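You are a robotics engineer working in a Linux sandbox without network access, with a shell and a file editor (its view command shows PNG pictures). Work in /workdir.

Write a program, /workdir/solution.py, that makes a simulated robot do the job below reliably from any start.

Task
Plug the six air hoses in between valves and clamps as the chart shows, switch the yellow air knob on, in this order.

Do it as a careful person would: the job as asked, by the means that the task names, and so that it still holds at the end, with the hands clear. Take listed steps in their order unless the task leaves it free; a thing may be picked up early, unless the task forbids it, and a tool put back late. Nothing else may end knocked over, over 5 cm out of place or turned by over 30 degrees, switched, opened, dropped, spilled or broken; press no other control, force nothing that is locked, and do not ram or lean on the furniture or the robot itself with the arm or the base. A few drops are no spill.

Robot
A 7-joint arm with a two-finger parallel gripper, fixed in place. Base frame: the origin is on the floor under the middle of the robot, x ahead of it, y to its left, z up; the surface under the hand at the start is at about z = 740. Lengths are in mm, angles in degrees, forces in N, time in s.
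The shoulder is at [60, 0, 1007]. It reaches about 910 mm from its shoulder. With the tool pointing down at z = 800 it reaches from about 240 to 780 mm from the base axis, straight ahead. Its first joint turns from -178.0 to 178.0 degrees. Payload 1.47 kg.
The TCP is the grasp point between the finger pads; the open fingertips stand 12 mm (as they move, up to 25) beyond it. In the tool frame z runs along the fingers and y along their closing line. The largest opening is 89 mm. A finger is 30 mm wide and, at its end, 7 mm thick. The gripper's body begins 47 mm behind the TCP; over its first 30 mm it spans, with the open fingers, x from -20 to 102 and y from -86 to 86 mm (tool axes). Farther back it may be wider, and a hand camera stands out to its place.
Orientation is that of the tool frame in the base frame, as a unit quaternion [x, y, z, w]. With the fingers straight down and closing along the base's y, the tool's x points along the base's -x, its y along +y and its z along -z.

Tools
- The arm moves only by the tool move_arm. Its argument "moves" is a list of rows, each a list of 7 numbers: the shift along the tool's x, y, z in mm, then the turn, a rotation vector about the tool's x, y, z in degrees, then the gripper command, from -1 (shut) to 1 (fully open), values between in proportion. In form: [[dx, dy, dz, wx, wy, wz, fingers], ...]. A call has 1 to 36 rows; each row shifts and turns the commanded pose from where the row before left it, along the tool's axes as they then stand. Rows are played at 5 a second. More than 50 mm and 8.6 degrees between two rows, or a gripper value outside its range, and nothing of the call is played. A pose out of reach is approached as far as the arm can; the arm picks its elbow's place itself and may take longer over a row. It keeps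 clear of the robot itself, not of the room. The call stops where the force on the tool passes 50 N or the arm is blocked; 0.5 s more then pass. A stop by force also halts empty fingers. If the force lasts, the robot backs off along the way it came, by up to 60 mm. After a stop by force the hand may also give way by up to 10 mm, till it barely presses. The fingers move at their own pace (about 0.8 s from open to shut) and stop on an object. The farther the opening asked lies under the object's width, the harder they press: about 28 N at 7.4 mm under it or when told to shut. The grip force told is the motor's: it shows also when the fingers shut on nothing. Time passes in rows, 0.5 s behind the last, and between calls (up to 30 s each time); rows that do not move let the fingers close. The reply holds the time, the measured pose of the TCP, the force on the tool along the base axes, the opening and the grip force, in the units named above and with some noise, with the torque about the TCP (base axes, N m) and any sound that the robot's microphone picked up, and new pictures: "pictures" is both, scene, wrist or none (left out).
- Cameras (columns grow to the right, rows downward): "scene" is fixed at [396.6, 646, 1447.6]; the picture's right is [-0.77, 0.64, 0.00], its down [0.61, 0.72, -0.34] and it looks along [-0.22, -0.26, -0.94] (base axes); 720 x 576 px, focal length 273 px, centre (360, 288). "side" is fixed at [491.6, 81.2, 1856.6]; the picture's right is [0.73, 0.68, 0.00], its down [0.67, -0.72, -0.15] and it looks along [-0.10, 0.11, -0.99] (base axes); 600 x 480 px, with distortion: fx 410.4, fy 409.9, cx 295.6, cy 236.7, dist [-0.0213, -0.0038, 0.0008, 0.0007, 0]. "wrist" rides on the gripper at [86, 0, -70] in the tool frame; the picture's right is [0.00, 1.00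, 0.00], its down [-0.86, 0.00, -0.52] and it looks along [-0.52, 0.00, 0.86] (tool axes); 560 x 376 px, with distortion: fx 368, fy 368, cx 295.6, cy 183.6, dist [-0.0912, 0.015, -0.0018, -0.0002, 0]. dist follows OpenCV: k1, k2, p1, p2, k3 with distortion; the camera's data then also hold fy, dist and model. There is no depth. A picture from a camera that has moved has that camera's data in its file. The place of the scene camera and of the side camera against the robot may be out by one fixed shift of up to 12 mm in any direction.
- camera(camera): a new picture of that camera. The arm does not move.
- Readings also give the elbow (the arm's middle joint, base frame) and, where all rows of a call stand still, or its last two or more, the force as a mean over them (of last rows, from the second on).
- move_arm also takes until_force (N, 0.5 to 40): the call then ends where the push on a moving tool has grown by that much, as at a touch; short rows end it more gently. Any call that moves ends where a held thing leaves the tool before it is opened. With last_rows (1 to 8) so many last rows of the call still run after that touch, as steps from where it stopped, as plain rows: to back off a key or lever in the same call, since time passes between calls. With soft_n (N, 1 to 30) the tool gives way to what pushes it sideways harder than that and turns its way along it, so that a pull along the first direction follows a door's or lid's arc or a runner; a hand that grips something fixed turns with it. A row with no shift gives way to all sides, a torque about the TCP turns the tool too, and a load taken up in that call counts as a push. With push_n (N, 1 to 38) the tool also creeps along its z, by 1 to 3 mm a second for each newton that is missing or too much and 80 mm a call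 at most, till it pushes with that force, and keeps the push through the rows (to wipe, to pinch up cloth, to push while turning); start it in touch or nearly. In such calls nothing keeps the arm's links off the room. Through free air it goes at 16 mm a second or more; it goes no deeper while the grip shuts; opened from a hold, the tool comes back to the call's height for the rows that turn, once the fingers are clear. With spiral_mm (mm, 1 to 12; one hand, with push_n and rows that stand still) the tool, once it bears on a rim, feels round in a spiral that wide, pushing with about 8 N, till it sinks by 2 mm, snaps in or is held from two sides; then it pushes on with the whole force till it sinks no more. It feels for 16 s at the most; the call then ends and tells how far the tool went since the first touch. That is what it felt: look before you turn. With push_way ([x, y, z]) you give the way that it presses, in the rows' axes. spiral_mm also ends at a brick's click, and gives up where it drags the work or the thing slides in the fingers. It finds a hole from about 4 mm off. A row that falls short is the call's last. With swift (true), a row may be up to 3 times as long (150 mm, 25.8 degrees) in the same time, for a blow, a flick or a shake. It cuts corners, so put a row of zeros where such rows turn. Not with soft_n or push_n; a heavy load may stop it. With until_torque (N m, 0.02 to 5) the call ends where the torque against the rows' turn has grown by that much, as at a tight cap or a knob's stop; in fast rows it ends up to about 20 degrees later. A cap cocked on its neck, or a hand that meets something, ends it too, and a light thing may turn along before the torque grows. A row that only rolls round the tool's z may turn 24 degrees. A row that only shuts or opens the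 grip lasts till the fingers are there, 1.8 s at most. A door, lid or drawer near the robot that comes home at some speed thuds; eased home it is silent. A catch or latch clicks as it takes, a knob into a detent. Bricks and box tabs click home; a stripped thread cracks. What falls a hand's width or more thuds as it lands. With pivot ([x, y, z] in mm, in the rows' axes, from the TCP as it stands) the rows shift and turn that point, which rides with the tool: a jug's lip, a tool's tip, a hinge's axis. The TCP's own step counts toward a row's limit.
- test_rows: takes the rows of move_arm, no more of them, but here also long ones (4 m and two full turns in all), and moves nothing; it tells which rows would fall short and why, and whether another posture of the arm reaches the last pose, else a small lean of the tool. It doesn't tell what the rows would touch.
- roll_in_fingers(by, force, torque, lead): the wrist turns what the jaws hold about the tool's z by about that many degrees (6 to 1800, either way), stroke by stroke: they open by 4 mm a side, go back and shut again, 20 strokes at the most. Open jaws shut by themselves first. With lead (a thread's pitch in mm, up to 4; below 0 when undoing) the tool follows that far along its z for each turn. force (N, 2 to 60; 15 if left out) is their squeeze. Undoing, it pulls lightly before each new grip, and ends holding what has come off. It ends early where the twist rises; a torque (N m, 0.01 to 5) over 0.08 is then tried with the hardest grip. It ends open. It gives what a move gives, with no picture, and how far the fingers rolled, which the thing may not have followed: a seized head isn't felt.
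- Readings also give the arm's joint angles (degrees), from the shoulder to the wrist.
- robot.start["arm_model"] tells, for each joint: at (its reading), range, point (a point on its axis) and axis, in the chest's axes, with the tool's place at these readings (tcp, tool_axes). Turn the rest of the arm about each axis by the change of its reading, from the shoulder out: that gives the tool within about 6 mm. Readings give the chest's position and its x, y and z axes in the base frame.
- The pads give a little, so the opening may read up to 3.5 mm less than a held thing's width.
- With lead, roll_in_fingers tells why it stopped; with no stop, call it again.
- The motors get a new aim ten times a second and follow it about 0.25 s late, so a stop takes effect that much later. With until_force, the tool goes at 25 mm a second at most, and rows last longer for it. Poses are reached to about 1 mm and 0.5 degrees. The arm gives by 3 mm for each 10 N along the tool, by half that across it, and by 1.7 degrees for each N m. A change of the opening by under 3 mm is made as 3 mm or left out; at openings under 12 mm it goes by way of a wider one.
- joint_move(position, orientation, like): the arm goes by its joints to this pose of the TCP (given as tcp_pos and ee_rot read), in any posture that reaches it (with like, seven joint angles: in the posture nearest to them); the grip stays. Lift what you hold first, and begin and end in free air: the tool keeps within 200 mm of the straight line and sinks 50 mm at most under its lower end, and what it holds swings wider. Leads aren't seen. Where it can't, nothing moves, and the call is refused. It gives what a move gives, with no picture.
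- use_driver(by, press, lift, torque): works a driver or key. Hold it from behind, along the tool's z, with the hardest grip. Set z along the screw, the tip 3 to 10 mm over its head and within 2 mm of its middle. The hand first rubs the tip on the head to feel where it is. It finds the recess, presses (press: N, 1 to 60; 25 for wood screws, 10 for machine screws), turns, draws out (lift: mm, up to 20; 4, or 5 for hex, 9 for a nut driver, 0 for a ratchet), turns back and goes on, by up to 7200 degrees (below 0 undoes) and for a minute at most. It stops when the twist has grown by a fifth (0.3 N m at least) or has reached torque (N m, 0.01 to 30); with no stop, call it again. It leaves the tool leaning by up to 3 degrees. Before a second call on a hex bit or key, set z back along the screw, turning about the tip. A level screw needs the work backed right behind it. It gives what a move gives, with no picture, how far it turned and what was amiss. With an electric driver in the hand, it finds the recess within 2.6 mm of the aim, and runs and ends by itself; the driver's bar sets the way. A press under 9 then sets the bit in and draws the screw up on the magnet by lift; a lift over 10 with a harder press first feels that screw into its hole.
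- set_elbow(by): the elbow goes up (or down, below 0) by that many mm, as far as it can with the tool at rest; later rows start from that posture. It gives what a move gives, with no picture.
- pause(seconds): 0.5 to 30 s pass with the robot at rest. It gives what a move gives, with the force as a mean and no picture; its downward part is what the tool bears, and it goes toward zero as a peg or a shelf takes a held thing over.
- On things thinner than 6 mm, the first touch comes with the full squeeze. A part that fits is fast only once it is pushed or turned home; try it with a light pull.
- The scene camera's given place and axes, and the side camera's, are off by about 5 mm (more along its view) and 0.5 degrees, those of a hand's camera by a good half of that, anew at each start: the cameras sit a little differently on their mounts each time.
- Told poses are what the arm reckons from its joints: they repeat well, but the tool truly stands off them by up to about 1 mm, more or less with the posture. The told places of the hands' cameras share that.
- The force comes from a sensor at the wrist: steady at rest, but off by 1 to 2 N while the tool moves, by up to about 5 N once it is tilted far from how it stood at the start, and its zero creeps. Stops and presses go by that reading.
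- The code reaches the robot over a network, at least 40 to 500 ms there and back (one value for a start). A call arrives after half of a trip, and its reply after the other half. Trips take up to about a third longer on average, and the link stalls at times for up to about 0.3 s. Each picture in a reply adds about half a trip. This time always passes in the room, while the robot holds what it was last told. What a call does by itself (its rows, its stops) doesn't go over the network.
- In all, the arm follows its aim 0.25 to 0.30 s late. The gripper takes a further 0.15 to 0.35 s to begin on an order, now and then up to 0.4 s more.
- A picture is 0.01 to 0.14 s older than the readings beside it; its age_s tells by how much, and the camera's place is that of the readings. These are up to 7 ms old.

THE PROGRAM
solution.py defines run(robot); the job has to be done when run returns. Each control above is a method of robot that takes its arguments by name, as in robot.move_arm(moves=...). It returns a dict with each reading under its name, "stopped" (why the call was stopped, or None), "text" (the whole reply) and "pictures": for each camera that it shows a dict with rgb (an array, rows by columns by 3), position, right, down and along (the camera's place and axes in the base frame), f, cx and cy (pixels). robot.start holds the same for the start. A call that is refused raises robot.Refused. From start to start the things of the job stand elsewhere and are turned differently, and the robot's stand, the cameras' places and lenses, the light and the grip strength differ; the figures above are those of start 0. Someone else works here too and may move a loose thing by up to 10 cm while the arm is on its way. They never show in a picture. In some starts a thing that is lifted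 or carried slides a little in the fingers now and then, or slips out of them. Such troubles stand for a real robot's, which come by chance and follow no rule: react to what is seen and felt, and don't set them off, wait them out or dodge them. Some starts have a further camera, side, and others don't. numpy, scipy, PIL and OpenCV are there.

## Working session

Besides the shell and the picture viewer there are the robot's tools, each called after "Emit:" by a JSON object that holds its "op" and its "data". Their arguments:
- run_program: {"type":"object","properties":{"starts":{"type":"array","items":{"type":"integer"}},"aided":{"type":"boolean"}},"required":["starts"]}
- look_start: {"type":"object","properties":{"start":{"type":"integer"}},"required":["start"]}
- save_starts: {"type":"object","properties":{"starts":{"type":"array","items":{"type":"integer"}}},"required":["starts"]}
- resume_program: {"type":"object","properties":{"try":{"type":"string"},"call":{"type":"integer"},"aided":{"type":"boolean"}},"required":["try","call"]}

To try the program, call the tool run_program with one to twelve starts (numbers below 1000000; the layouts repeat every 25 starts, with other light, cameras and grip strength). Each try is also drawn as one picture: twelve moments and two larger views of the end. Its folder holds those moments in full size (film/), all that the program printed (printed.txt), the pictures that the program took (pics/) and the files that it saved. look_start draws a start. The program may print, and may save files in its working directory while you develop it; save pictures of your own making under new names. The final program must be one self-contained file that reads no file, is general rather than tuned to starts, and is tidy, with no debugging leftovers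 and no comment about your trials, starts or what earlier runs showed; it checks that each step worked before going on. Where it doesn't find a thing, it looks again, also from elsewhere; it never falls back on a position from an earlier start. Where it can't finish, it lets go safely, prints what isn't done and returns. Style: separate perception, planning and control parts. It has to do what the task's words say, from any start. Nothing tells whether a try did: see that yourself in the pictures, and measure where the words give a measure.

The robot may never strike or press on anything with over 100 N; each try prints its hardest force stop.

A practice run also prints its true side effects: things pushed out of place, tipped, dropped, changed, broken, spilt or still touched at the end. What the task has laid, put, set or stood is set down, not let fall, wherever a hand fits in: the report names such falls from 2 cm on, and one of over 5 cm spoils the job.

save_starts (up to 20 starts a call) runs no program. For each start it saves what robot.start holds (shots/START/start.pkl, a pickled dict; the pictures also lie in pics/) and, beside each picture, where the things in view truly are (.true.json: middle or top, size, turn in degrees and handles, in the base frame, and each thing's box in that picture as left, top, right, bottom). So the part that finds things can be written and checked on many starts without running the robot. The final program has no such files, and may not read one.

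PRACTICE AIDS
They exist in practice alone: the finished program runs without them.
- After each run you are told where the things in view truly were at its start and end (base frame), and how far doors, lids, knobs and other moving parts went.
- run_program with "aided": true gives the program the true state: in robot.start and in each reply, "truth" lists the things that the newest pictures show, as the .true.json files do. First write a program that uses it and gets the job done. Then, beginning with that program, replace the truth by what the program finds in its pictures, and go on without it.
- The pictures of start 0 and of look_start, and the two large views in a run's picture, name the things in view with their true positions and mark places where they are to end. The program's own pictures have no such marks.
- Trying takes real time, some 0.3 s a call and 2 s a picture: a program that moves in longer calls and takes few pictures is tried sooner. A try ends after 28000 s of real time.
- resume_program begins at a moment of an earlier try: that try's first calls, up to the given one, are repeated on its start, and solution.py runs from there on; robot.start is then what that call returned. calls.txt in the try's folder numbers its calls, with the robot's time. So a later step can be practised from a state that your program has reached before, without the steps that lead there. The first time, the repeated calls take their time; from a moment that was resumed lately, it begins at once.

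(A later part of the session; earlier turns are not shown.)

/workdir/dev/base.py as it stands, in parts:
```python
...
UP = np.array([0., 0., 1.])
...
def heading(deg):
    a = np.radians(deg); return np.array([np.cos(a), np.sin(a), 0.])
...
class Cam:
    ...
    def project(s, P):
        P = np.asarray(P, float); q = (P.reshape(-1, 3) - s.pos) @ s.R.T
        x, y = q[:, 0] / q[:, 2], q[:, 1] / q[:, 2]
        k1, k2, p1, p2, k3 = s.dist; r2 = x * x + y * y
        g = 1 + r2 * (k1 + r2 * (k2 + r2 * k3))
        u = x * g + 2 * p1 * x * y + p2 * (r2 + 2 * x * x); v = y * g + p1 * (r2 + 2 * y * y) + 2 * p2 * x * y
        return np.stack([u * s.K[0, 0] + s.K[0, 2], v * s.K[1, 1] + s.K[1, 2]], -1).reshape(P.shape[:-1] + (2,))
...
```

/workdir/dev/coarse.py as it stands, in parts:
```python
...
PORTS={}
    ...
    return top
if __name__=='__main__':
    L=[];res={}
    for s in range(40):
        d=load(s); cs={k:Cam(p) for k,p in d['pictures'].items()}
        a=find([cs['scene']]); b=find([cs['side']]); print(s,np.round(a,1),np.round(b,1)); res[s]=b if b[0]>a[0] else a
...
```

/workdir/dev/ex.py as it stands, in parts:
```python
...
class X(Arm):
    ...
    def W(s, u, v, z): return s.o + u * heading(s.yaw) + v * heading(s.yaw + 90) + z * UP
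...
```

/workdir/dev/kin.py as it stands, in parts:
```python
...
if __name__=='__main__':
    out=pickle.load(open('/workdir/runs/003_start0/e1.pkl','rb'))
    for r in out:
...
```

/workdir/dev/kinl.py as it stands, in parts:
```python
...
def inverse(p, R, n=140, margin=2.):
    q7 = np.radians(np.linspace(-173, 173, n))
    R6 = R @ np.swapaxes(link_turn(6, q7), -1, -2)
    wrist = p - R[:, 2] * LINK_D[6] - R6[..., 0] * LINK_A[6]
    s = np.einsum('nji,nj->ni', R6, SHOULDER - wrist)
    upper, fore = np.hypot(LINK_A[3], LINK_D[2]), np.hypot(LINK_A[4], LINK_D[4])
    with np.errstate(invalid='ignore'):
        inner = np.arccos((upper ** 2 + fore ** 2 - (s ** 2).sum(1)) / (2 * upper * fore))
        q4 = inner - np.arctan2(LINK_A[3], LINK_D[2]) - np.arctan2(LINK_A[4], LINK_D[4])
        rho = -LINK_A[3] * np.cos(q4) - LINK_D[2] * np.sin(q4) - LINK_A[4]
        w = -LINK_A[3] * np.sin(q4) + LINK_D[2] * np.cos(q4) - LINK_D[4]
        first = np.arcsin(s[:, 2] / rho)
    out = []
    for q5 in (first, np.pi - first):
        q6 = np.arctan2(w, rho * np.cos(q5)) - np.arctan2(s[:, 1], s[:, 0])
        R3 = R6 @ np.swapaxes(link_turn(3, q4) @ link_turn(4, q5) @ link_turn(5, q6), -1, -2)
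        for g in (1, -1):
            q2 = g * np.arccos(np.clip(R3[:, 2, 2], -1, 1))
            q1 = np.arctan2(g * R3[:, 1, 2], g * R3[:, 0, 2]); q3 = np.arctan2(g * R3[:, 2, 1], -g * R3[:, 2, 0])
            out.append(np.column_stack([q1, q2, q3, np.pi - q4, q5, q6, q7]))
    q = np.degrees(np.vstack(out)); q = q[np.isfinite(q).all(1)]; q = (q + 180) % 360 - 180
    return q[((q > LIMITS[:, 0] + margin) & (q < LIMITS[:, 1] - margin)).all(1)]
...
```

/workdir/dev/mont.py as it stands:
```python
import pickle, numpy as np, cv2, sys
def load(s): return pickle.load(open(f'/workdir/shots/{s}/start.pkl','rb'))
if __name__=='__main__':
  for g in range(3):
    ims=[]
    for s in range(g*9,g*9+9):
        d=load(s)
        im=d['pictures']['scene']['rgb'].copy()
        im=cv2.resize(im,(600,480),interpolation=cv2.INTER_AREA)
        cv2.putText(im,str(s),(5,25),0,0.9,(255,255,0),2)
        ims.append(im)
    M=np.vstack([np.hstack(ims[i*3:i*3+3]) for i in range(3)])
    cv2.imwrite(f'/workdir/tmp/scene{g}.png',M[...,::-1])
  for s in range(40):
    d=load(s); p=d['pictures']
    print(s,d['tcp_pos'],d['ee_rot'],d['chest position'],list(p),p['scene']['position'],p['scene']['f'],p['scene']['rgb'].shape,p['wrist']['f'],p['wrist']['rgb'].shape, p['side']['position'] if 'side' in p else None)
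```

View /workdir/tmp/a.png

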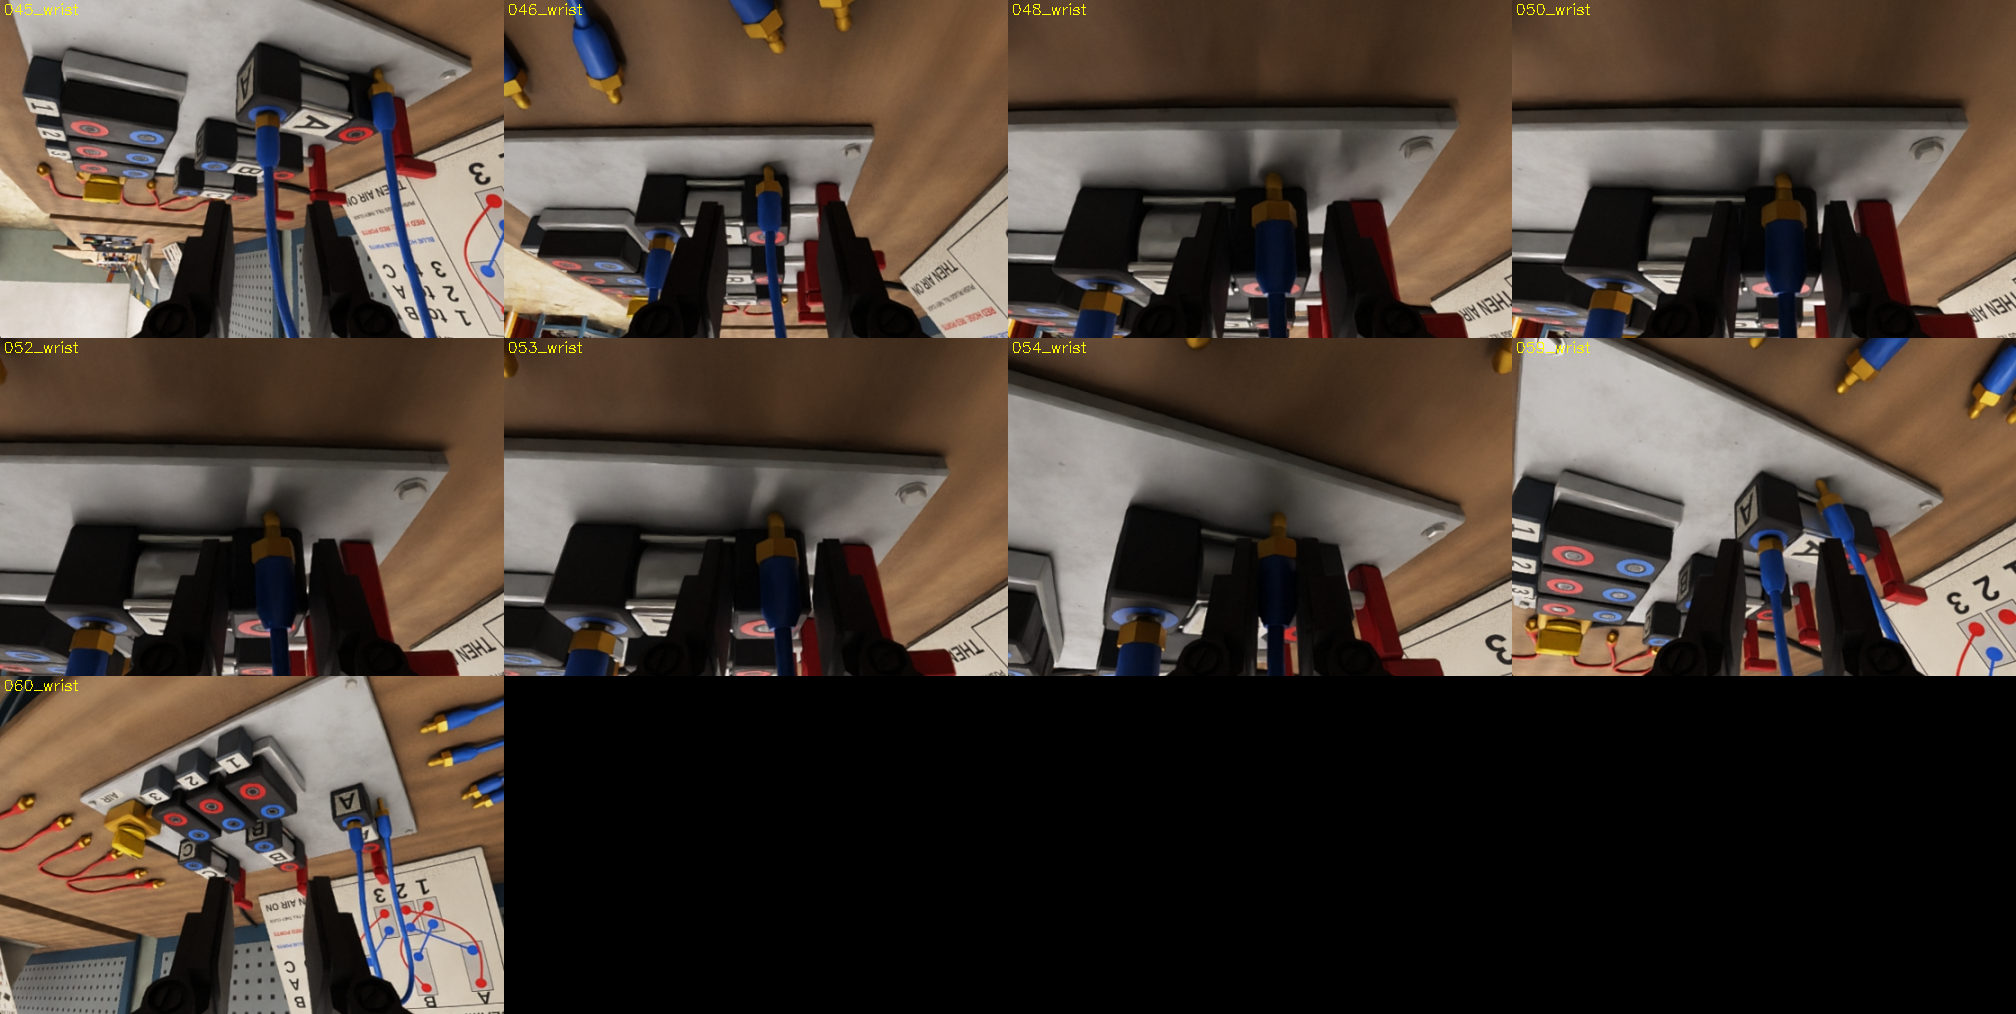

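```bash
cd /workdir/dev; cat > calib.py <<'E'
from base import *
from scipy.optimize import least_squares
from coarse import PORTS
def tint(rgb, colour):
    im = np.log(rgb.astype(np.float32) + 10)
    return im[..., 0] - np.maximum(im[..., 1], im[..., 2]) if colour == 'red' else im[..., 2] - im[..., 0]
def ring(cam, P, colour, reach=8):
    st = 0.5; n = int((reach + 17) / st); g = np.arange(-n, n + 1) * st; X, Y = np.meshgrid(g, g)
    uv = cam.project(P + np.stack([X, Y, 0 * X], -1)).astype(np.float32)
    im = cv2.remap(cam.rgb.astype(np.float32), uv[..., 0], uv[..., 1], cv2.INTER_LINEAR)
    k = 0 if colour == 'red' else 2
    m = im[..., k] - im[..., 2 - k]
    r = np.hypot(X, Y); w = int(16 / st); rr = r[n - w:n + w + 1, n - w:n + w + 1]
    T = ((rr > 6.2) & (rr < 12.4)).astype(np.float32)
    S = cv2.matchTemplate(m, cv2.GaussianBlur(T, (0, 0), 1.2), cv2.TM_CCOEFF_NORMED)
    i, j = np.unravel_index(S.argmax(), S.shape)
    if S[i, j] < 0.9 or min(i, j) < 1 or max(i, j) > len(S) - 2: return None
    sub = lambda a, b, c: 0.5 * (a - c) / (a - 2 * b + c)
    d = (np.array([j + sub(*S[i, j - 1:j + 2]), i + sub(*S[i - 1:i + 2, j])]) - (n - w)) * st
    p = cam.project(P + [d[0], d[1], 0])
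    return p, S[i, j]
if __name__=='__main__':
    out=pickle.load(open('/workdir/runs/003_start0/e1.pkl','rb'))
    cams=[Cam(r['pictures']['wrist']) for r in out if 'wrist' in r.get('pictures',{})]
    keys=list(PORTS); o=np.array([497,283.7,790.]); P0=np.array([o+PORTS[k][0]*heading(45)+PORTS[k][1]*heading(135) for k in keys])
    obs=[]
    for ci,c in enumerate(cams):
        for k,P in enumerate(P0):
            r=ring(c,P,keys[k][1])
            if r: obs.append((ci,k,r[0]))
    print(len(obs))
    import copy
    def shifted(c,x):
        c=copy.copy(c); c.pos=c.pos+c.R.T@x[:3]; c.R=Rot.from_rotvec(np.radians(x[3:6])).as_matrix()@c.R; return c
    def f(x):
        P=x[6:].reshape(-1,3); cs=[shifted(c,x) for c in cams]
        return np.concatenate([cs[ci].project(P[k])-uv for ci,k,uv in obs]+[x[:3]/2.5*0.5,x[3:6]/0.3*0.5,(P-P0).ravel()*0.01])
    s=least_squares(f,np.r_[np.zeros(6),P0.ravel()],loss='soft_l1'); print(s.x[:6].round(2),np.std(s.fun[:2*len(obs)]))
    P=s.x[6:].reshape(-1,3)
    for k,p in zip(keys,P): print(k,((p-o)@heading(45)).round(1),((p-o)@heading(135)).round(1),p.round(1),sum(ob[1]==keys.index(k) for ob in obs))
    pickle.dump(s.x[:6],open('off0.pkl','wb'))
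E
python3 calib.py
```

```text
1
[ 0.   -0.02  0.   -0.   -0.    0.  ] 0.0004312147190290716
('1', 'red') -70.5 48.8 [412.6 268.4 790. ] 0
('1', 'blue') -32.4 48.8 [439.6 295.3 790. ] 0
('2', 'red') -70.5 -0.0 [447.1 233.8 790. ] 0
('2', 'blue') -32.4 0.0 [474.1 260.8 790. ] 0
('3', 'red') -70.5 -48.8 [481.7 199.3 790. ] 0
('3', 'blue') -32.4 -48.8 [508.6 226.3 790. ] 0
('A', 'red') 109.9 111.7 [495.7 440.3 795.4] 1
('A', 'blue') 33.3 114.0 [439.9 387.9 790. ] 0
('B', 'red') 104.2 0.0 [570.7 357.4 790. ] 0
('B', 'blue') 33.3 -0.0 [520.5 307.2 790. ] 0
('C', 'red') 104.2 -114.0 [651.3 276.8 790. ] 0
('C', 'blue') 33.3 -114.0 [601.2 226.6 790. ] 0
```

```bash
cd /workdir/dev; sed -i 's/o=np.array(\[497,283.7,790.\])/o=np.array([506.8,294.3,790.])/' calib.py; python3 calib.py
```

```text
76
[-0.27  0.86  3.95 -0.02  0.1  -0.29] 0.34185258936273116
('1', 'red') -69.7 48.0 [423.5 279.  791.3] 8
('1', 'blue') -31.7 47.8 [450.6 305.7 791.3] 7
('2', 'red') -69.8 0.1 [457.4 245.  791.3] 8
('2', 'blue') -31.9 -0.1 [484.3 271.7 791.5] 9
('3', 'red') -70.0 -47.9 [491.2 211.  791.3] 8
('3', 'blue') -32.1 -48.1 [518.1 237.6 791.6] 9
('A', 'red') 102.9 111.0 [501.1 445.6 789.9] 2
('A', 'blue') 33.6 111.2 [451.9 396.7 788.5] 3
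('B', 'red') 102.6 -0.7 [579.8 366.4 790.2] 4
('B', 'blue') 33.0 -0.4 [530.5 317.3 789.6] 7
('C', 'red') 102.7 -112.7 [659.1 287.3 789.9] 5
('C', 'blue') 32.4 -112.3 [609.1 237.8 790.2] 6
```

```bash
cd /workdir/dev; cat > boxes.py <<'E'
from base import *
import copy
off=pickle.load(open('off0.pkl','rb'))
def shifted(c,x):
    c=copy.copy(c); c.pos=c.pos+c.R.T@x[:3]; c.R=Rot.from_rotvec(np.radians(x[3:6])).as_matrix()@c.R; return c
o=np.array([506.8,294.3,0]); W=lambda u,v,z:o+u*heading(45)+v*heading(135)+z*UP
B=[(-115,173,-164,164,740,750),(-90,-12,-76,76,750,764),(-77,-33,-148,-104,750,776),(-72,-38,-131,-121,776,806)]
for v in (48,0,-48): B+=[(-89,-13,v-20,v+20,764,791),(-113,-91,v-12,v+12,750,783)]
for v in (112,0,-112): B+=[(18,48,v-18,v+18,750,790),(88,118,v-18,v+18,750,790),(134,146,v-6,v+6,755,815),(134,166,v-6,v+6,806,816)]
def draw(c,sc=2):
    im=cv2.resize((255*(c.rgb/255.)**0.7).astype(np.uint8),None,fx=sc,fy=sc,interpolation=cv2.INTER_CUBIC)
    for b in B:
        C=np.array([[[W(u,v,z) for z in b[4:6]] for v in b[2:4]] for u in b[:2]]).reshape(8,3)
        q=(C-c.pos)@c.R.T
        if (q[:,2]<30).any() or (np.abs(q[:,:2]).max(1)/q[:,2]>1.4).any(): continue
        uv=(c.project(C)+0.5)*sc-0.5
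        for i in range(8):
            for k in (1,2,4):
                if not i&k: cv2.line(im,tuple(uv[i].round().astype(int)),tuple(uv[i|k].round().astype(int)),(0,255,0),1)
    return im
def wr(f): return [shifted(Cam(r['pictures']['wrist']),off) for r in pickle.load(open(f,'rb')) if 'wrist' in r.get('pictures',{})]
if __name__=='__main__':
    a=wr('/workdir/runs/003_start0/e1.pkl'); b=wr('/workdir/runs/007_start0/log.pkl'); c=wr('/workdir/runs/004_start0/log.pkl')
    L=[draw(x,1.8) for x in (a[0],a[4],b[0],c[-2])]
    cv2.imwrite('/workdir/tmp/a.png',np.vstack([np.hstack(L[:2]),np.hstack(L[2:])])[...,::-1])
E
python3 boxes.py
```

```text
(no output)
```

View /workdir/tmp/a.png

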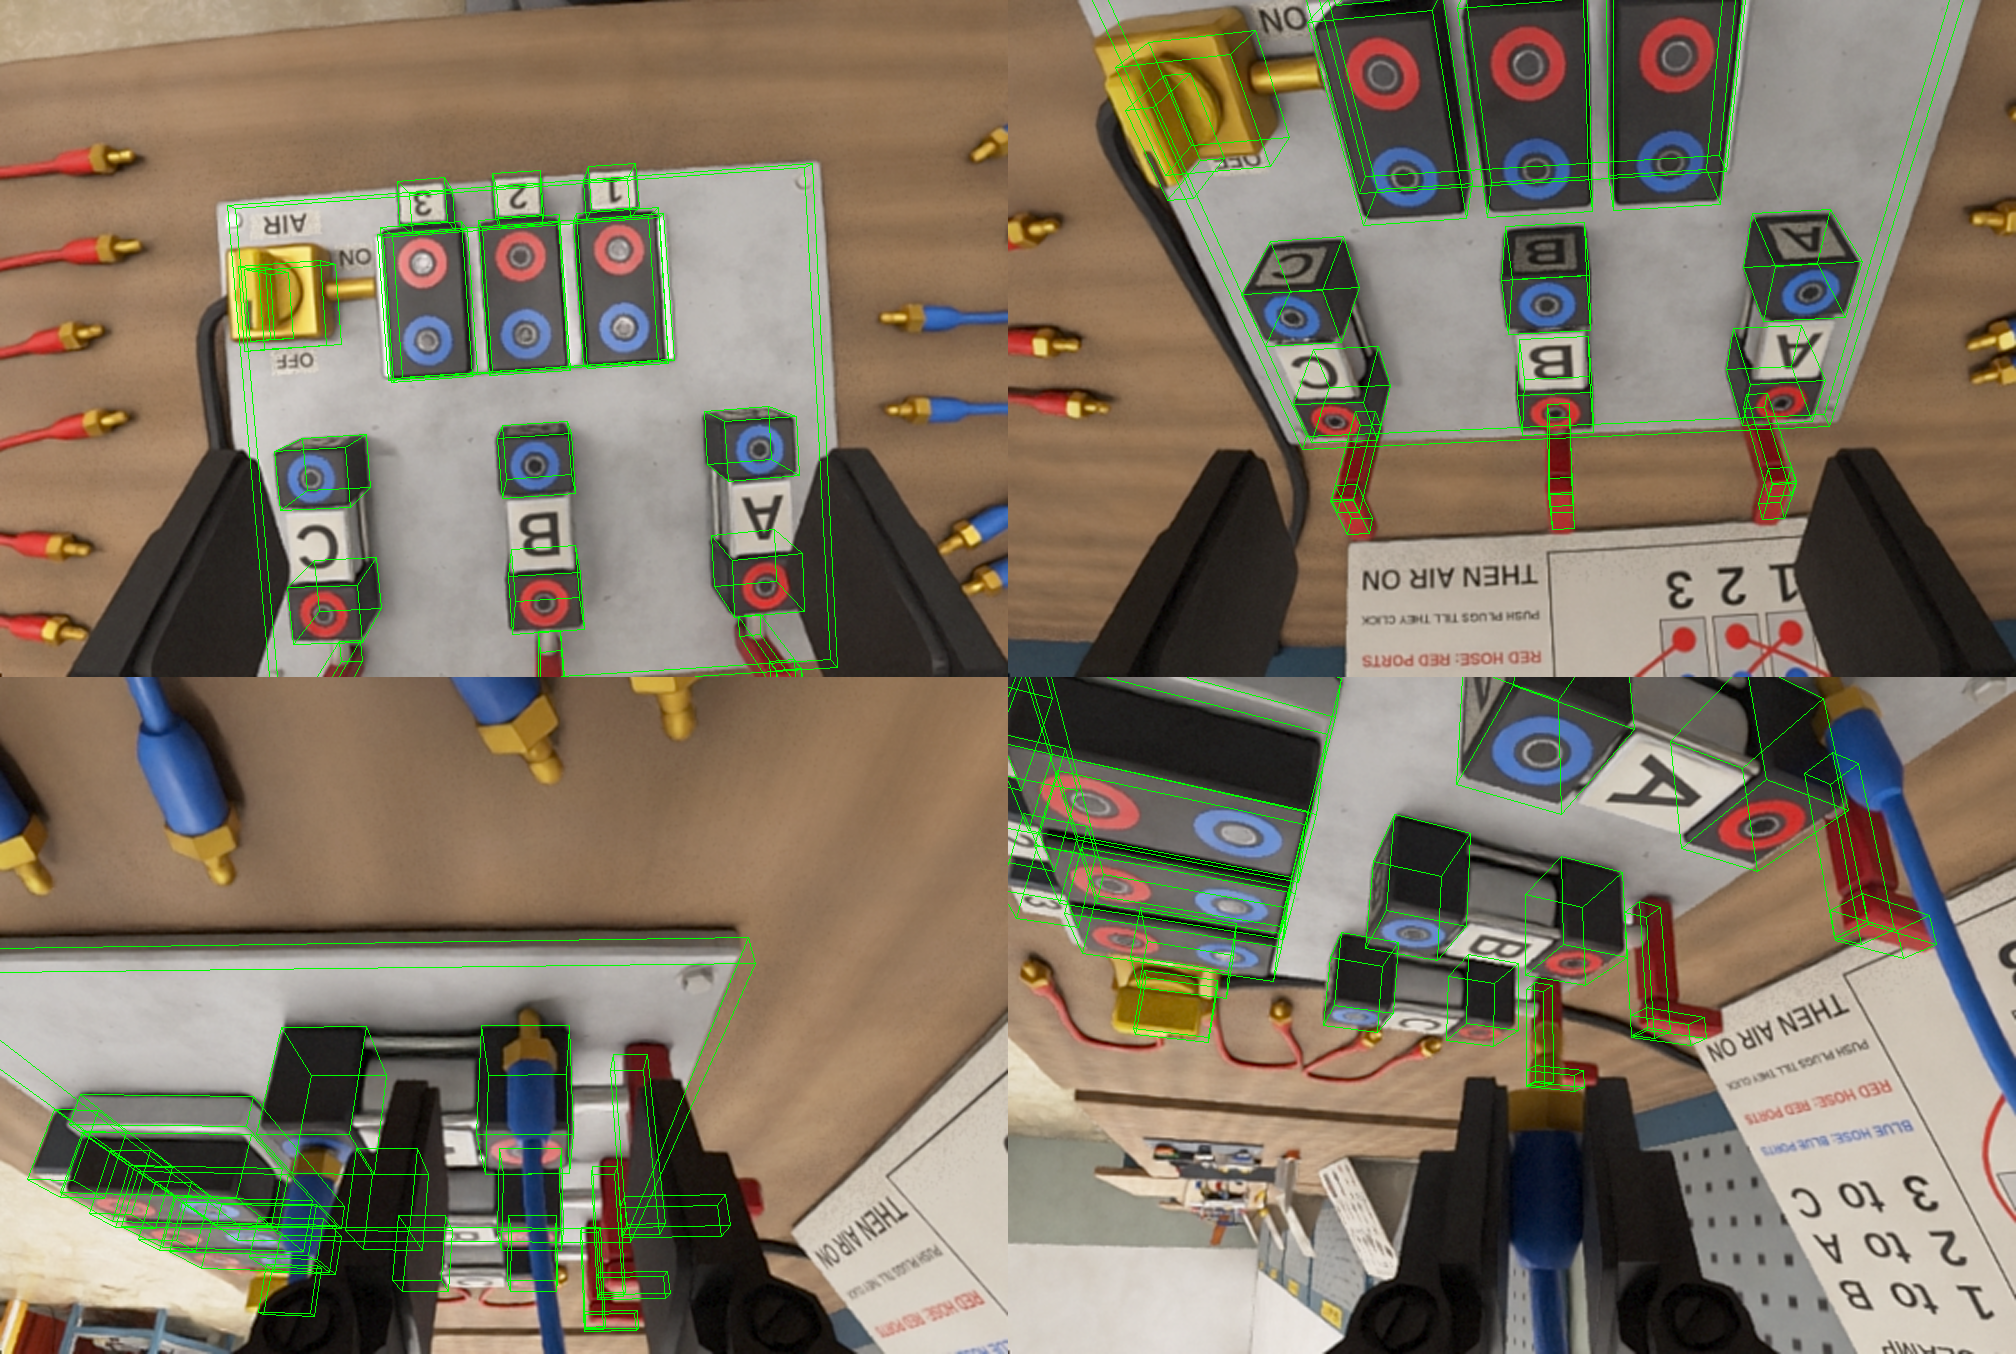

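```bash
cd /workdir/dev; cat > prof.py <<'E'
from boxes import *
log=[r for r in pickle.load(open('/workdir/runs/004_start0/log.pkl','rb')) if 'wrist' in r.get('pictures',{})]
def sheet(c,o,e1,e2,r1,r2,sc,step,g=0.55):
    a=np.arange(*r1,1/sc); b=np.arange(*r2,1/sc); A,Bb=np.meshgrid(a,b)
    uv=c.project(o+A[...,None]*e1+Bb[...,None]*e2).astype(np.float32)
    im=cv2.remap(c.rgb,uv[...,0],uv[...,1],cv2.INTER_CUBIC); im=(255*(im/255.)**g).astype(np.uint8)
    for x in range(-(-r1[0]//step)*step,r1[1],step):
        cv2.putText(im,str(x),(int((x-r1[0])*sc),10),0,0.35,(255,255,0))
        for y in range(-(-r2[0]//step)*step,r2[1],step): cv2.circle(im,(int((x-r1[0])*sc),int((y-r2[0])*sc)),1,(0,255,0),-1); cv2.putText(im,str(y),(0,int((y-r2[0])*sc)),0,0.35,(255,255,0))
    return im
if __name__=='__main__':
    L=[]
    c=shifted(Cam(log[2]['pictures']['wrist']),off); ax=heading(-19.3)
    L.append(sheet(c,np.array([238.,455,748]),ax,np.cross(ax,UP),(-40,40),(-25,25),9,5))
    r=log[6]; c=shifted(Cam(r['pictures']['wrist']),off); R=Rot.from_quat(r['ee_rot']).as_matrix(); p=np.array(r['tcp_pos'])
    L.append(sheet(c,p+15*R[:,0],R[:,2],R[:,1],(-60,40),(-50,50),4.5,10,0.45))
    a=wr('/workdir/runs/003_start0/e1.pkl')
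    M=[sheet(a[i],W(0,0,z),heading(45),heading(-45),(-100,-20),(90,170),3.65,10) for i,z in ((0,776),(4,776),(0,810),(4,810))]
    top=np.hstack(L); bot=np.hstack(M); w=max(top.shape[1],bot.shape[1]); pad=lambda i:np.pad(i,((0,0),(0,w-i.shape[1]),(0,0)))
    cv2.imwrite('/workdir/tmp/a.png',np.vstack([pad(top),pad(bot)])[...,::-1])
E
python3 prof.py
```

```text
(no output)
```

View /workdir/tmp/a.png

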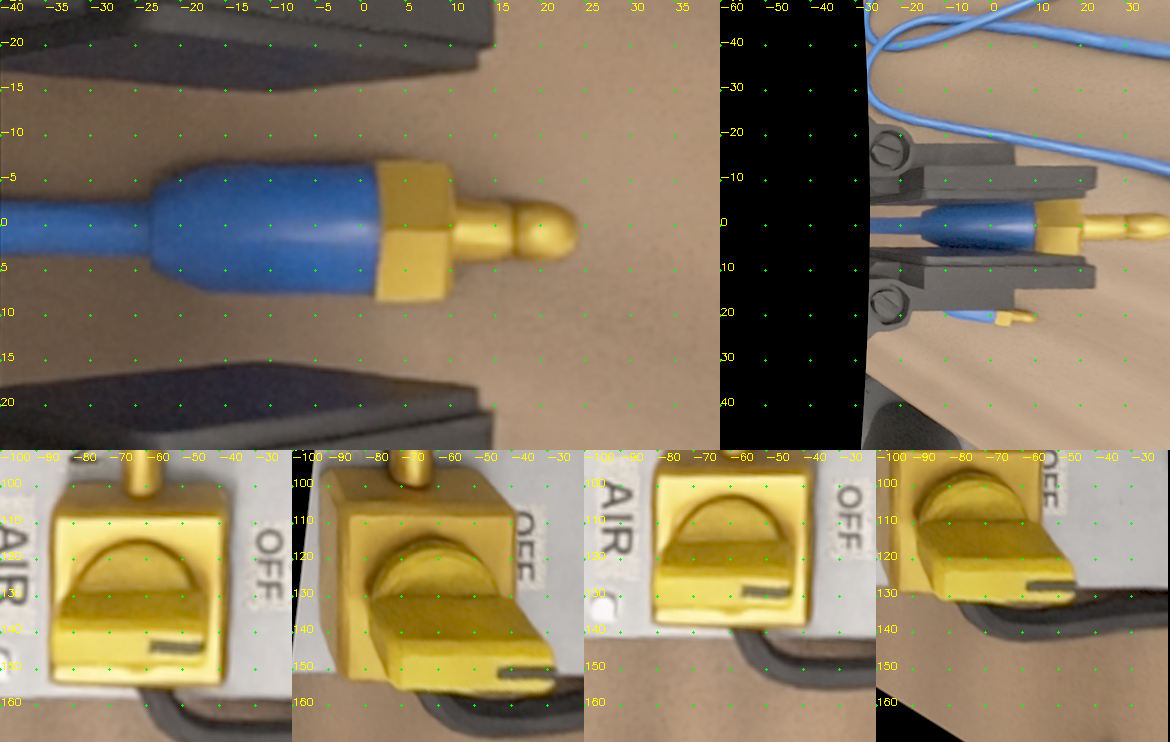

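```bash
mkdir -p /workdir/src; cd /workdir/src; cat > a_geometry.py <<'E'
"""Plug six air hoses in between valves and clamps as the chart shows, then turn the air on.

Lengths are in mm, angles in degrees, forces in N. The file has five parts: the known shapes of
robot and panel, perception, planning, control, and the job itself.
"""
import itertools
from dataclasses import dataclass

import cv2
import numpy as np
from scipy.optimize import least_squares
from scipy.spatial.transform import Rotation

# =================================================================================================
# Shapes and kinematics
# =================================================================================================

UP = np.array([0.0, 0.0, 1.0])
BENCH_Z = 740.0

# The panel's frame: u runs from the valves to the clamps, v to the left, z is the base frame's.
VALVES = {"1": 48.0, "2": 0.0, "3": -48.0}
CLAMPS = {"A": 112.0, "B": 0.0, "C": -112.0}
PORTS = {(name, colour): np.array([u, v, 791.3])
         for name, v in VALVES.items() for colour, u in (("red", -70.0), ("blue", -32.0))}
PORTS.update({(name, colour): np.array([u, v, 790.0])
              for name, v in CLAMPS.items() for colour, u in (("red", 103.0), ("blue", 33.0))})
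KNOB = np.array([-62.0, -130.0, 806.0])

# Solid parts as (u from, u to, v from, v to, z from, z to).
KNOB_HANDLE = (-82, -42, -150, -110, 770, 807)
PANEL_PARTS = [(-118, 172, -170, 170, 700, 750), (-90, -12, -76, 76, 700, 764),
               (-86, -38, -154, -106, 700, 777), (-68, -56, -106, -76, 700, 768),
               (-70, 260, -188, -170, 700, 751)]
for _v in VALVES.values():
    PANEL_PARTS += [(-89, -13, _v - 20, _v + 20, 700, 791), (-113, -89, _v - 12, _v + 12, 700, 783)]
for _v in CLAMPS.values():
    PANEL_PARTS += [(18, 118, _v - 18, _v + 18, 700, 790), (118, 140, _v - 6, _v + 6, 700, 777),
                    (136, 153, _v - 7, _v + 7, 700, 819), (136, 178, _v - 7, _v + 7, 804, 819)]
BENCH_FRONT = -212.0

# A plug along its axis, from its middle towards its tip: (station, radius).
PLUG_TIP = 23.0
NIPPLE = ((9.0, 3.3), (21.0, 3.3), (23.0, 1.6))
COLLAR = ((1.0, 7.9), (9.0, 7.9))
SLEEVE = ((-23.0, 4.4), (-17.0, 7.0), (1.0, 7.0))
PLUG_WIDTH = 14.4
SEATED_HEIGHT = 8.0
LYING_Z = BENCH_Z + 8.0
HOSE_RADIUS = 3.0
HOSE_LENGTH = 354.0

FULL_GAP = 88.7
LENS_PLACE = np.array([86.0, 0.0, -70.0])
LENS_AXES = np.array([[0.0, 1.0, 0.0], [-0.856, 0.0, -0.517], [-0.517, 0.0, 0.856]])

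SHOULDER = np.array([60.0, 0.0, 1007.0])
LINK_TWIST = np.radians([0, -90, 90, 90, 90, 90, -90])
LINK_A = np.array([0, 0, 0, 52.5, 77.5, 0, 76.0])
LINK_D = np.array([0, 0, 293.0, 0, 342.5, 0, 247.0])
JOINT_SIGN = np.array([1, 1, 1, -1, 1, 1, 1])
JOINT_ZERO = np.array([0, 0, 0, 180, 0, 0, 0])
JOINT_RANGE = np.array([[-175.0, 175], [-116, 118], [-175, 175], [-3, 181], [-175, 175],
                        [-95, 178], [-175, 175]])


def unit(v):
    v = np.asarray(v, float)
    return v / (np.linalg.norm(v, axis=-1, keepdims=True) + 1e-12)


def distance(a, b):
    return np.linalg.norm(np.asarray(a) - b, axis=-1)


def heading(angle):
    return np.array([np.cos(np.radians(angle)), np.sin(np.radians(angle)), 0.0])


def bearing(v):
    return np.degrees(np.arctan2(v[..., 1], v[..., 0]))


def wrapped(angle):
    return (angle + 180.0) % 360.0 - 180.0


def angle_between(a, b):
    return np.degrees(np.arccos(np.clip(np.sum(unit(a) * unit(b), axis=-1), -1, 1)))


def turn(axis, angle):
    return Rotation.from_rotvec(unit(axis) * np.radians(angle)).as_matrix()


def across(axis):
    """Two unit vectors square to an axis and to each other."""
    first = unit(np.cross(axis, UP if abs(axis[2]) < 0.9 else heading(0)))
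    return first, np.cross(axis, first)


@dataclass
class Pose:
    """A place and the axes (columns) of the tool or of the panel, in the base frame."""
    p: np.ndarray
    R: np.ndarray

    def shifted(self, by):
        return Pose(self.p + by, self.R)

    def raised(self, by):
        return self.shifted(by * UP)

    def turned(self, R, about):
        return Pose(about + R @ (self.p - about), R @ self.R)

    def to_world(self, points):
        return np.asarray(points) @ self.R.T + self.p

    def to_local(self, points):
        return (np.asarray(points) - self.p) @ self.R

    def turn_to(self, other):
        return Rotation.from_matrix(other.R @ self.R.T).as_rotvec(degrees=True)

    def towards(self, other, share):
        part = Rotation.from_rotvec(share * self.turn_to(other), degrees=True).as_matrix()
        return Pose(self.p + share * (other.p - self.p), part @ self.R)


@dataclass
class Plug:
    """A plug's middle and its axis, which points to the tip."""
    centre: np.ndarray
    axis: np.ndarray

    def at(self, station):
        return self.centre + np.multiply.outer(station, self.axis)

    def to_world(self, pose):
        return Plug(pose.to_world(self.centre), pose.R @ self.axis)

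    def to_local(self, pose):
        return Plug(pose.to_local(self.centre), self.axis @ pose.R)


def fingertip_z(gap):
    return -30.0 + np.sqrt(55.0 ** 2 - (gap / 2 - 8.85) ** 2)


def finger_boxes(gap):
    """Pad and shank of both fingers as (x from, x to, y from, y to, z from, z to), tool frame."""
    y, z = gap / 2, fingertip_z(gap)
    one = [(-15, 15, y, y + 7, z - 19, z), (-15, 15, y, y + 13, z - 42, z - 19)]
    return one + [(a, b, -d, -c, e, f) for a, b, c, d, e, f in one]


def body_boxes(gap):
    """Knuckles, housing, the block on its back, the camera and its strut, tool frame."""
    y, z = gap / 2, fingertip_z(gap)
    return [(-15, 15, y, y + 28, -62, z - 42), (-15, 15, -y - 28, -y, -62, z - 42),
            (-12, 12, -y - 46, y + 46, -90, -45), (-24, 24, -48, 48, -85, -47),
            (-37, 37, -50, 50, -185, -85), (-59, -30, -22, 22, -127, -85),
            (74, 107, -21, 21, -100, -64), (35, 80, -7, 7, -130, -90)]


def box_distance(points, boxes):
    """Signed distance of each point to the nearest box."""
    boxes = np.asarray(boxes, float)
    best = np.full(points.shape[:-1], np.inf)
    for low, high in zip(boxes[:, 0::2], boxes[:, 1::2]):
        d = np.maximum(low - points, points - high)
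        outside = np.sqrt(np.sum(np.maximum(d, 0) ** 2, axis=-1))
        best = np.minimum(best, outside + np.minimum(d.max(axis=-1), 0))
    return best


def box_points(boxes, spacing):
    """A lattice of points on the faces of boxes."""
    points = []
    for box in boxes:
        ticks = [np.linspace(a, b, int(np.ceil((b - a) / spacing)) + 1)
                 for a, b in zip(box[0::2], box[1::2])]
        lattice = np.stack(np.meshgrid(*ticks), axis=-1).reshape(-1, 3)
        points.append(lattice[box_distance(lattice, [box]) > -1e-6])
    return np.vstack(points)


def link_turn(joint, angle):
    c, s, one = np.cos(angle), np.sin(angle), np.ones_like(angle)
    ct, st = np.cos(LINK_TWIST[joint]), np.sin(LINK_TWIST[joint])
    rows = [c, -s, 0 * one, s * ct, c * ct, -st * one, s * st, c * st, ct * one]
    return np.stack(rows, axis=-1).reshape(np.shape(angle) + (3, 3))


def link_frames(q):
    """Origins and axes of the seven links for joint angles q; the last link is the tool."""
    q = np.radians(np.asarray(q, float) * JOINT_SIGN + JOINT_ZERO)
    p, R = SHOULDER, np.broadcast_to(np.eye(3), q.shape[:-1] + (3, 3))
    origins, axes = [], []
    for joint in range(7):
        p = p + R[..., 0] * LINK_A[joint]
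        R = R @ link_turn(joint, q[..., joint])
        p = p + R[..., 2] * LINK_D[joint]
        origins.append(p)
        axes.append(R)
    return np.stack(origins, axis=-2), np.stack(axes, axis=-3)


def joint_margin(q):
    return np.minimum(q - JOINT_RANGE[:, 0], JOINT_RANGE[:, 1] - q).min(axis=-1)


def inverse_kinematics(pose):
    """Joint angles that reach a pose, for a sweep of the last joint."""
    q7 = np.radians(np.arange(-170.0, 171.0, 2.5))
    R6 = pose.R @ np.swapaxes(link_turn(6, q7), -1, -2)
    wrist = pose.p - pose.R[:, 2] * LINK_D[6] - R6[..., 0] * LINK_A[6]
    shoulder = np.einsum("nji,nj->ni", R6, SHOULDER - wrist)
    upper, fore = np.hypot(LINK_A[3], LINK_D[2]), np.hypot(LINK_A[4], LINK_D[4])
    with np.errstate(invalid="ignore", divide="ignore"):
        bend = np.arccos((upper ** 2 + fore ** 2 - np.sum(shoulder ** 2, 1)) / (2 * upper * fore))
        q4 = bend - np.arctan2(LINK_A[3], LINK_D[2]) - np.arctan2(LINK_A[4], LINK_D[4])
        radial = -LINK_A[3] * np.cos(q4) - LINK_D[2] * np.sin(q4) - LINK_A[4]
        axial = -LINK_A[3] * np.sin(q4) + LINK_D[2] * np.cos(q4) - LINK_D[4]
        roll = np.arcsin(shoulder[:, 2] / radial)
    found = []
    for q5 in (roll, np.pi - roll):
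        q6 = np.arctan2(axial, radial * np.cos(q5)) - np.arctan2(shoulder[:, 1], shoulder[:, 0])
        R3 = R6 @ np.swapaxes(link_turn(3, q4) @ link_turn(4, q5) @ link_turn(5, q6), -1, -2)
        for side in (1, -1):
            q1 = np.arctan2(side * R3[:, 1, 2], side * R3[:, 0, 2])
            q2 = side * np.arccos(np.clip(R3[:, 2, 2], -1, 1))
            q3 = np.arctan2(side * R3[:, 2, 1], -side * R3[:, 2, 0])
            found.append(np.column_stack([q1, q2, q3, q4, q5, q6, q7]))
    q = np.degrees(np.vstack(found))
    q = wrapped((q[np.isfinite(q).all(axis=1)] - JOINT_ZERO) * JOINT_SIGN)
    return q[joint_margin(q) > 5]


def track(q, poses):
    """Follow poses from each of the postures q with the least joint motion.

    Returns the joint angles (pose, posture, joint) and which postures never fell short.
    """
    q, trail = np.array(q, float), []
    kept = np.ones(len(q), bool)
    for pose in poses:
        for _ in range(3):
            origins, axes = link_frames(q)
            miss = Rotation.from_matrix(pose.R @ np.swapaxes(axes[:, 6], 1, 2)).as_rotvec()
            error = np.hstack([pose.p - origins[:, 6], 200 * miss])
            spin = axes[..., 2] * JOINT_SIGN[:, None]
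            jacobian = np.concatenate([np.cross(spin, origins[:, 6:] - origins), 200 * spin], 2)
            normal = np.swapaxes(jacobian, 1, 2) @ jacobian + 25 * np.eye(6)
            q = q + np.degrees(jacobian @ np.linalg.solve(normal, error[..., None]))[..., 0]
        kept &= (np.linalg.norm(error, axis=1) < 2) & (joint_margin(q) > 5)
        trail.append(q)
    return np.array(trail), kept


E
cd ../dev; cat > t1.py <<'E'
exec(open('/workdir/src/a_geometry.py').read())
import time,pickle
out=pickle.load(open('/workdir/runs/004_start0/log.pkl','rb'))
out=[r for r in out if 'tcp_pos' in r]
P=[Pose(np.array(r['tcp_pos']),Rotation.from_quat(r['ee_rot']).as_matrix()) for r in out]
q=np.array([out[0]['joint angles']])
for i in range(1,len(P)):
    n=int(max(distance(P[i].p,P[i-1].p)/30,np.linalg.norm(P[i-1].turn_to(P[i]))/8))+1
    t=time.time(); tr,k=track(np.array([out[i-1]['joint angles']]),[P[i-1].towards(P[i],(j+1)/n) for j in range(n)])
    print(n,k,tr[-1,0].round(),np.round(out[i]['joint angles']),round(time.time()-t,3))
print(fingertip_z(14.4),fingertip_z(88.7),len(box_points(finger_boxes(20),6)),len(box_points(body_boxes(20),25)))
E
python3 t1.py
```

```text
1 [ True] [112.  21. -21. 108. -40.  77. 129.] [112.  21. -20. 108. -40.  77. 128.] 0.001
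4 [ True] [109.  30. -21. 112. -40.  66. 134.] [108.  30. -20. 112. -41.  66. 135.] 0.01
1 [ True] [108.  30. -20. 112. -41.  66. 135.] [108.  30. -20. 112. -41.  66. 135.] 0.001
2 [ True] [107.  36. -20. 112. -42.  61. 138.] [107.  36. -20. 112. -42.  61. 138.] 0.005
1 [ True] [107.  37. -19. 111. -42.  60. 139.] [106.  37. -19. 112. -42.  60. 139.] 0.004
1 [ True] [106.  37. -19. 111. -42.  60. 139.] [106.  37. -19. 112. -42.  60. 139.] 0.001
1 [ True] [106.  37. -19. 111. -42.  60. 139.] [106.  37. -19. 112. -42.  60. 139.] 0.001
2 [ True] [107.  32. -20. 112. -42.  63. 136.] [107.  32. -20. 112. -42.  64. 136.] 0.002
4 [ True] [109.  19. -20. 111. -42.  75. 128.] [108.  19. -19. 111. -42.  75. 128.] 0.009
23 [ True] [ 93.  16.  -5. 112. -39.  71. -53.] [ 92.  16.  -4. 112. -39.  71. -53.] 0.045
8 [ True] [ 75.  16. -16. 116. -47.  50. -69.] [ 76.  16. -17. 116. -47.  50. -69.] 0.014
2 [ True] [ 76.  23. -18. 117. -50.  45. -64.] [ 75.  23. -17. 117. -50.  45. -64.] 0.007
24.975244428742656 12.008927622589937 348 282
```

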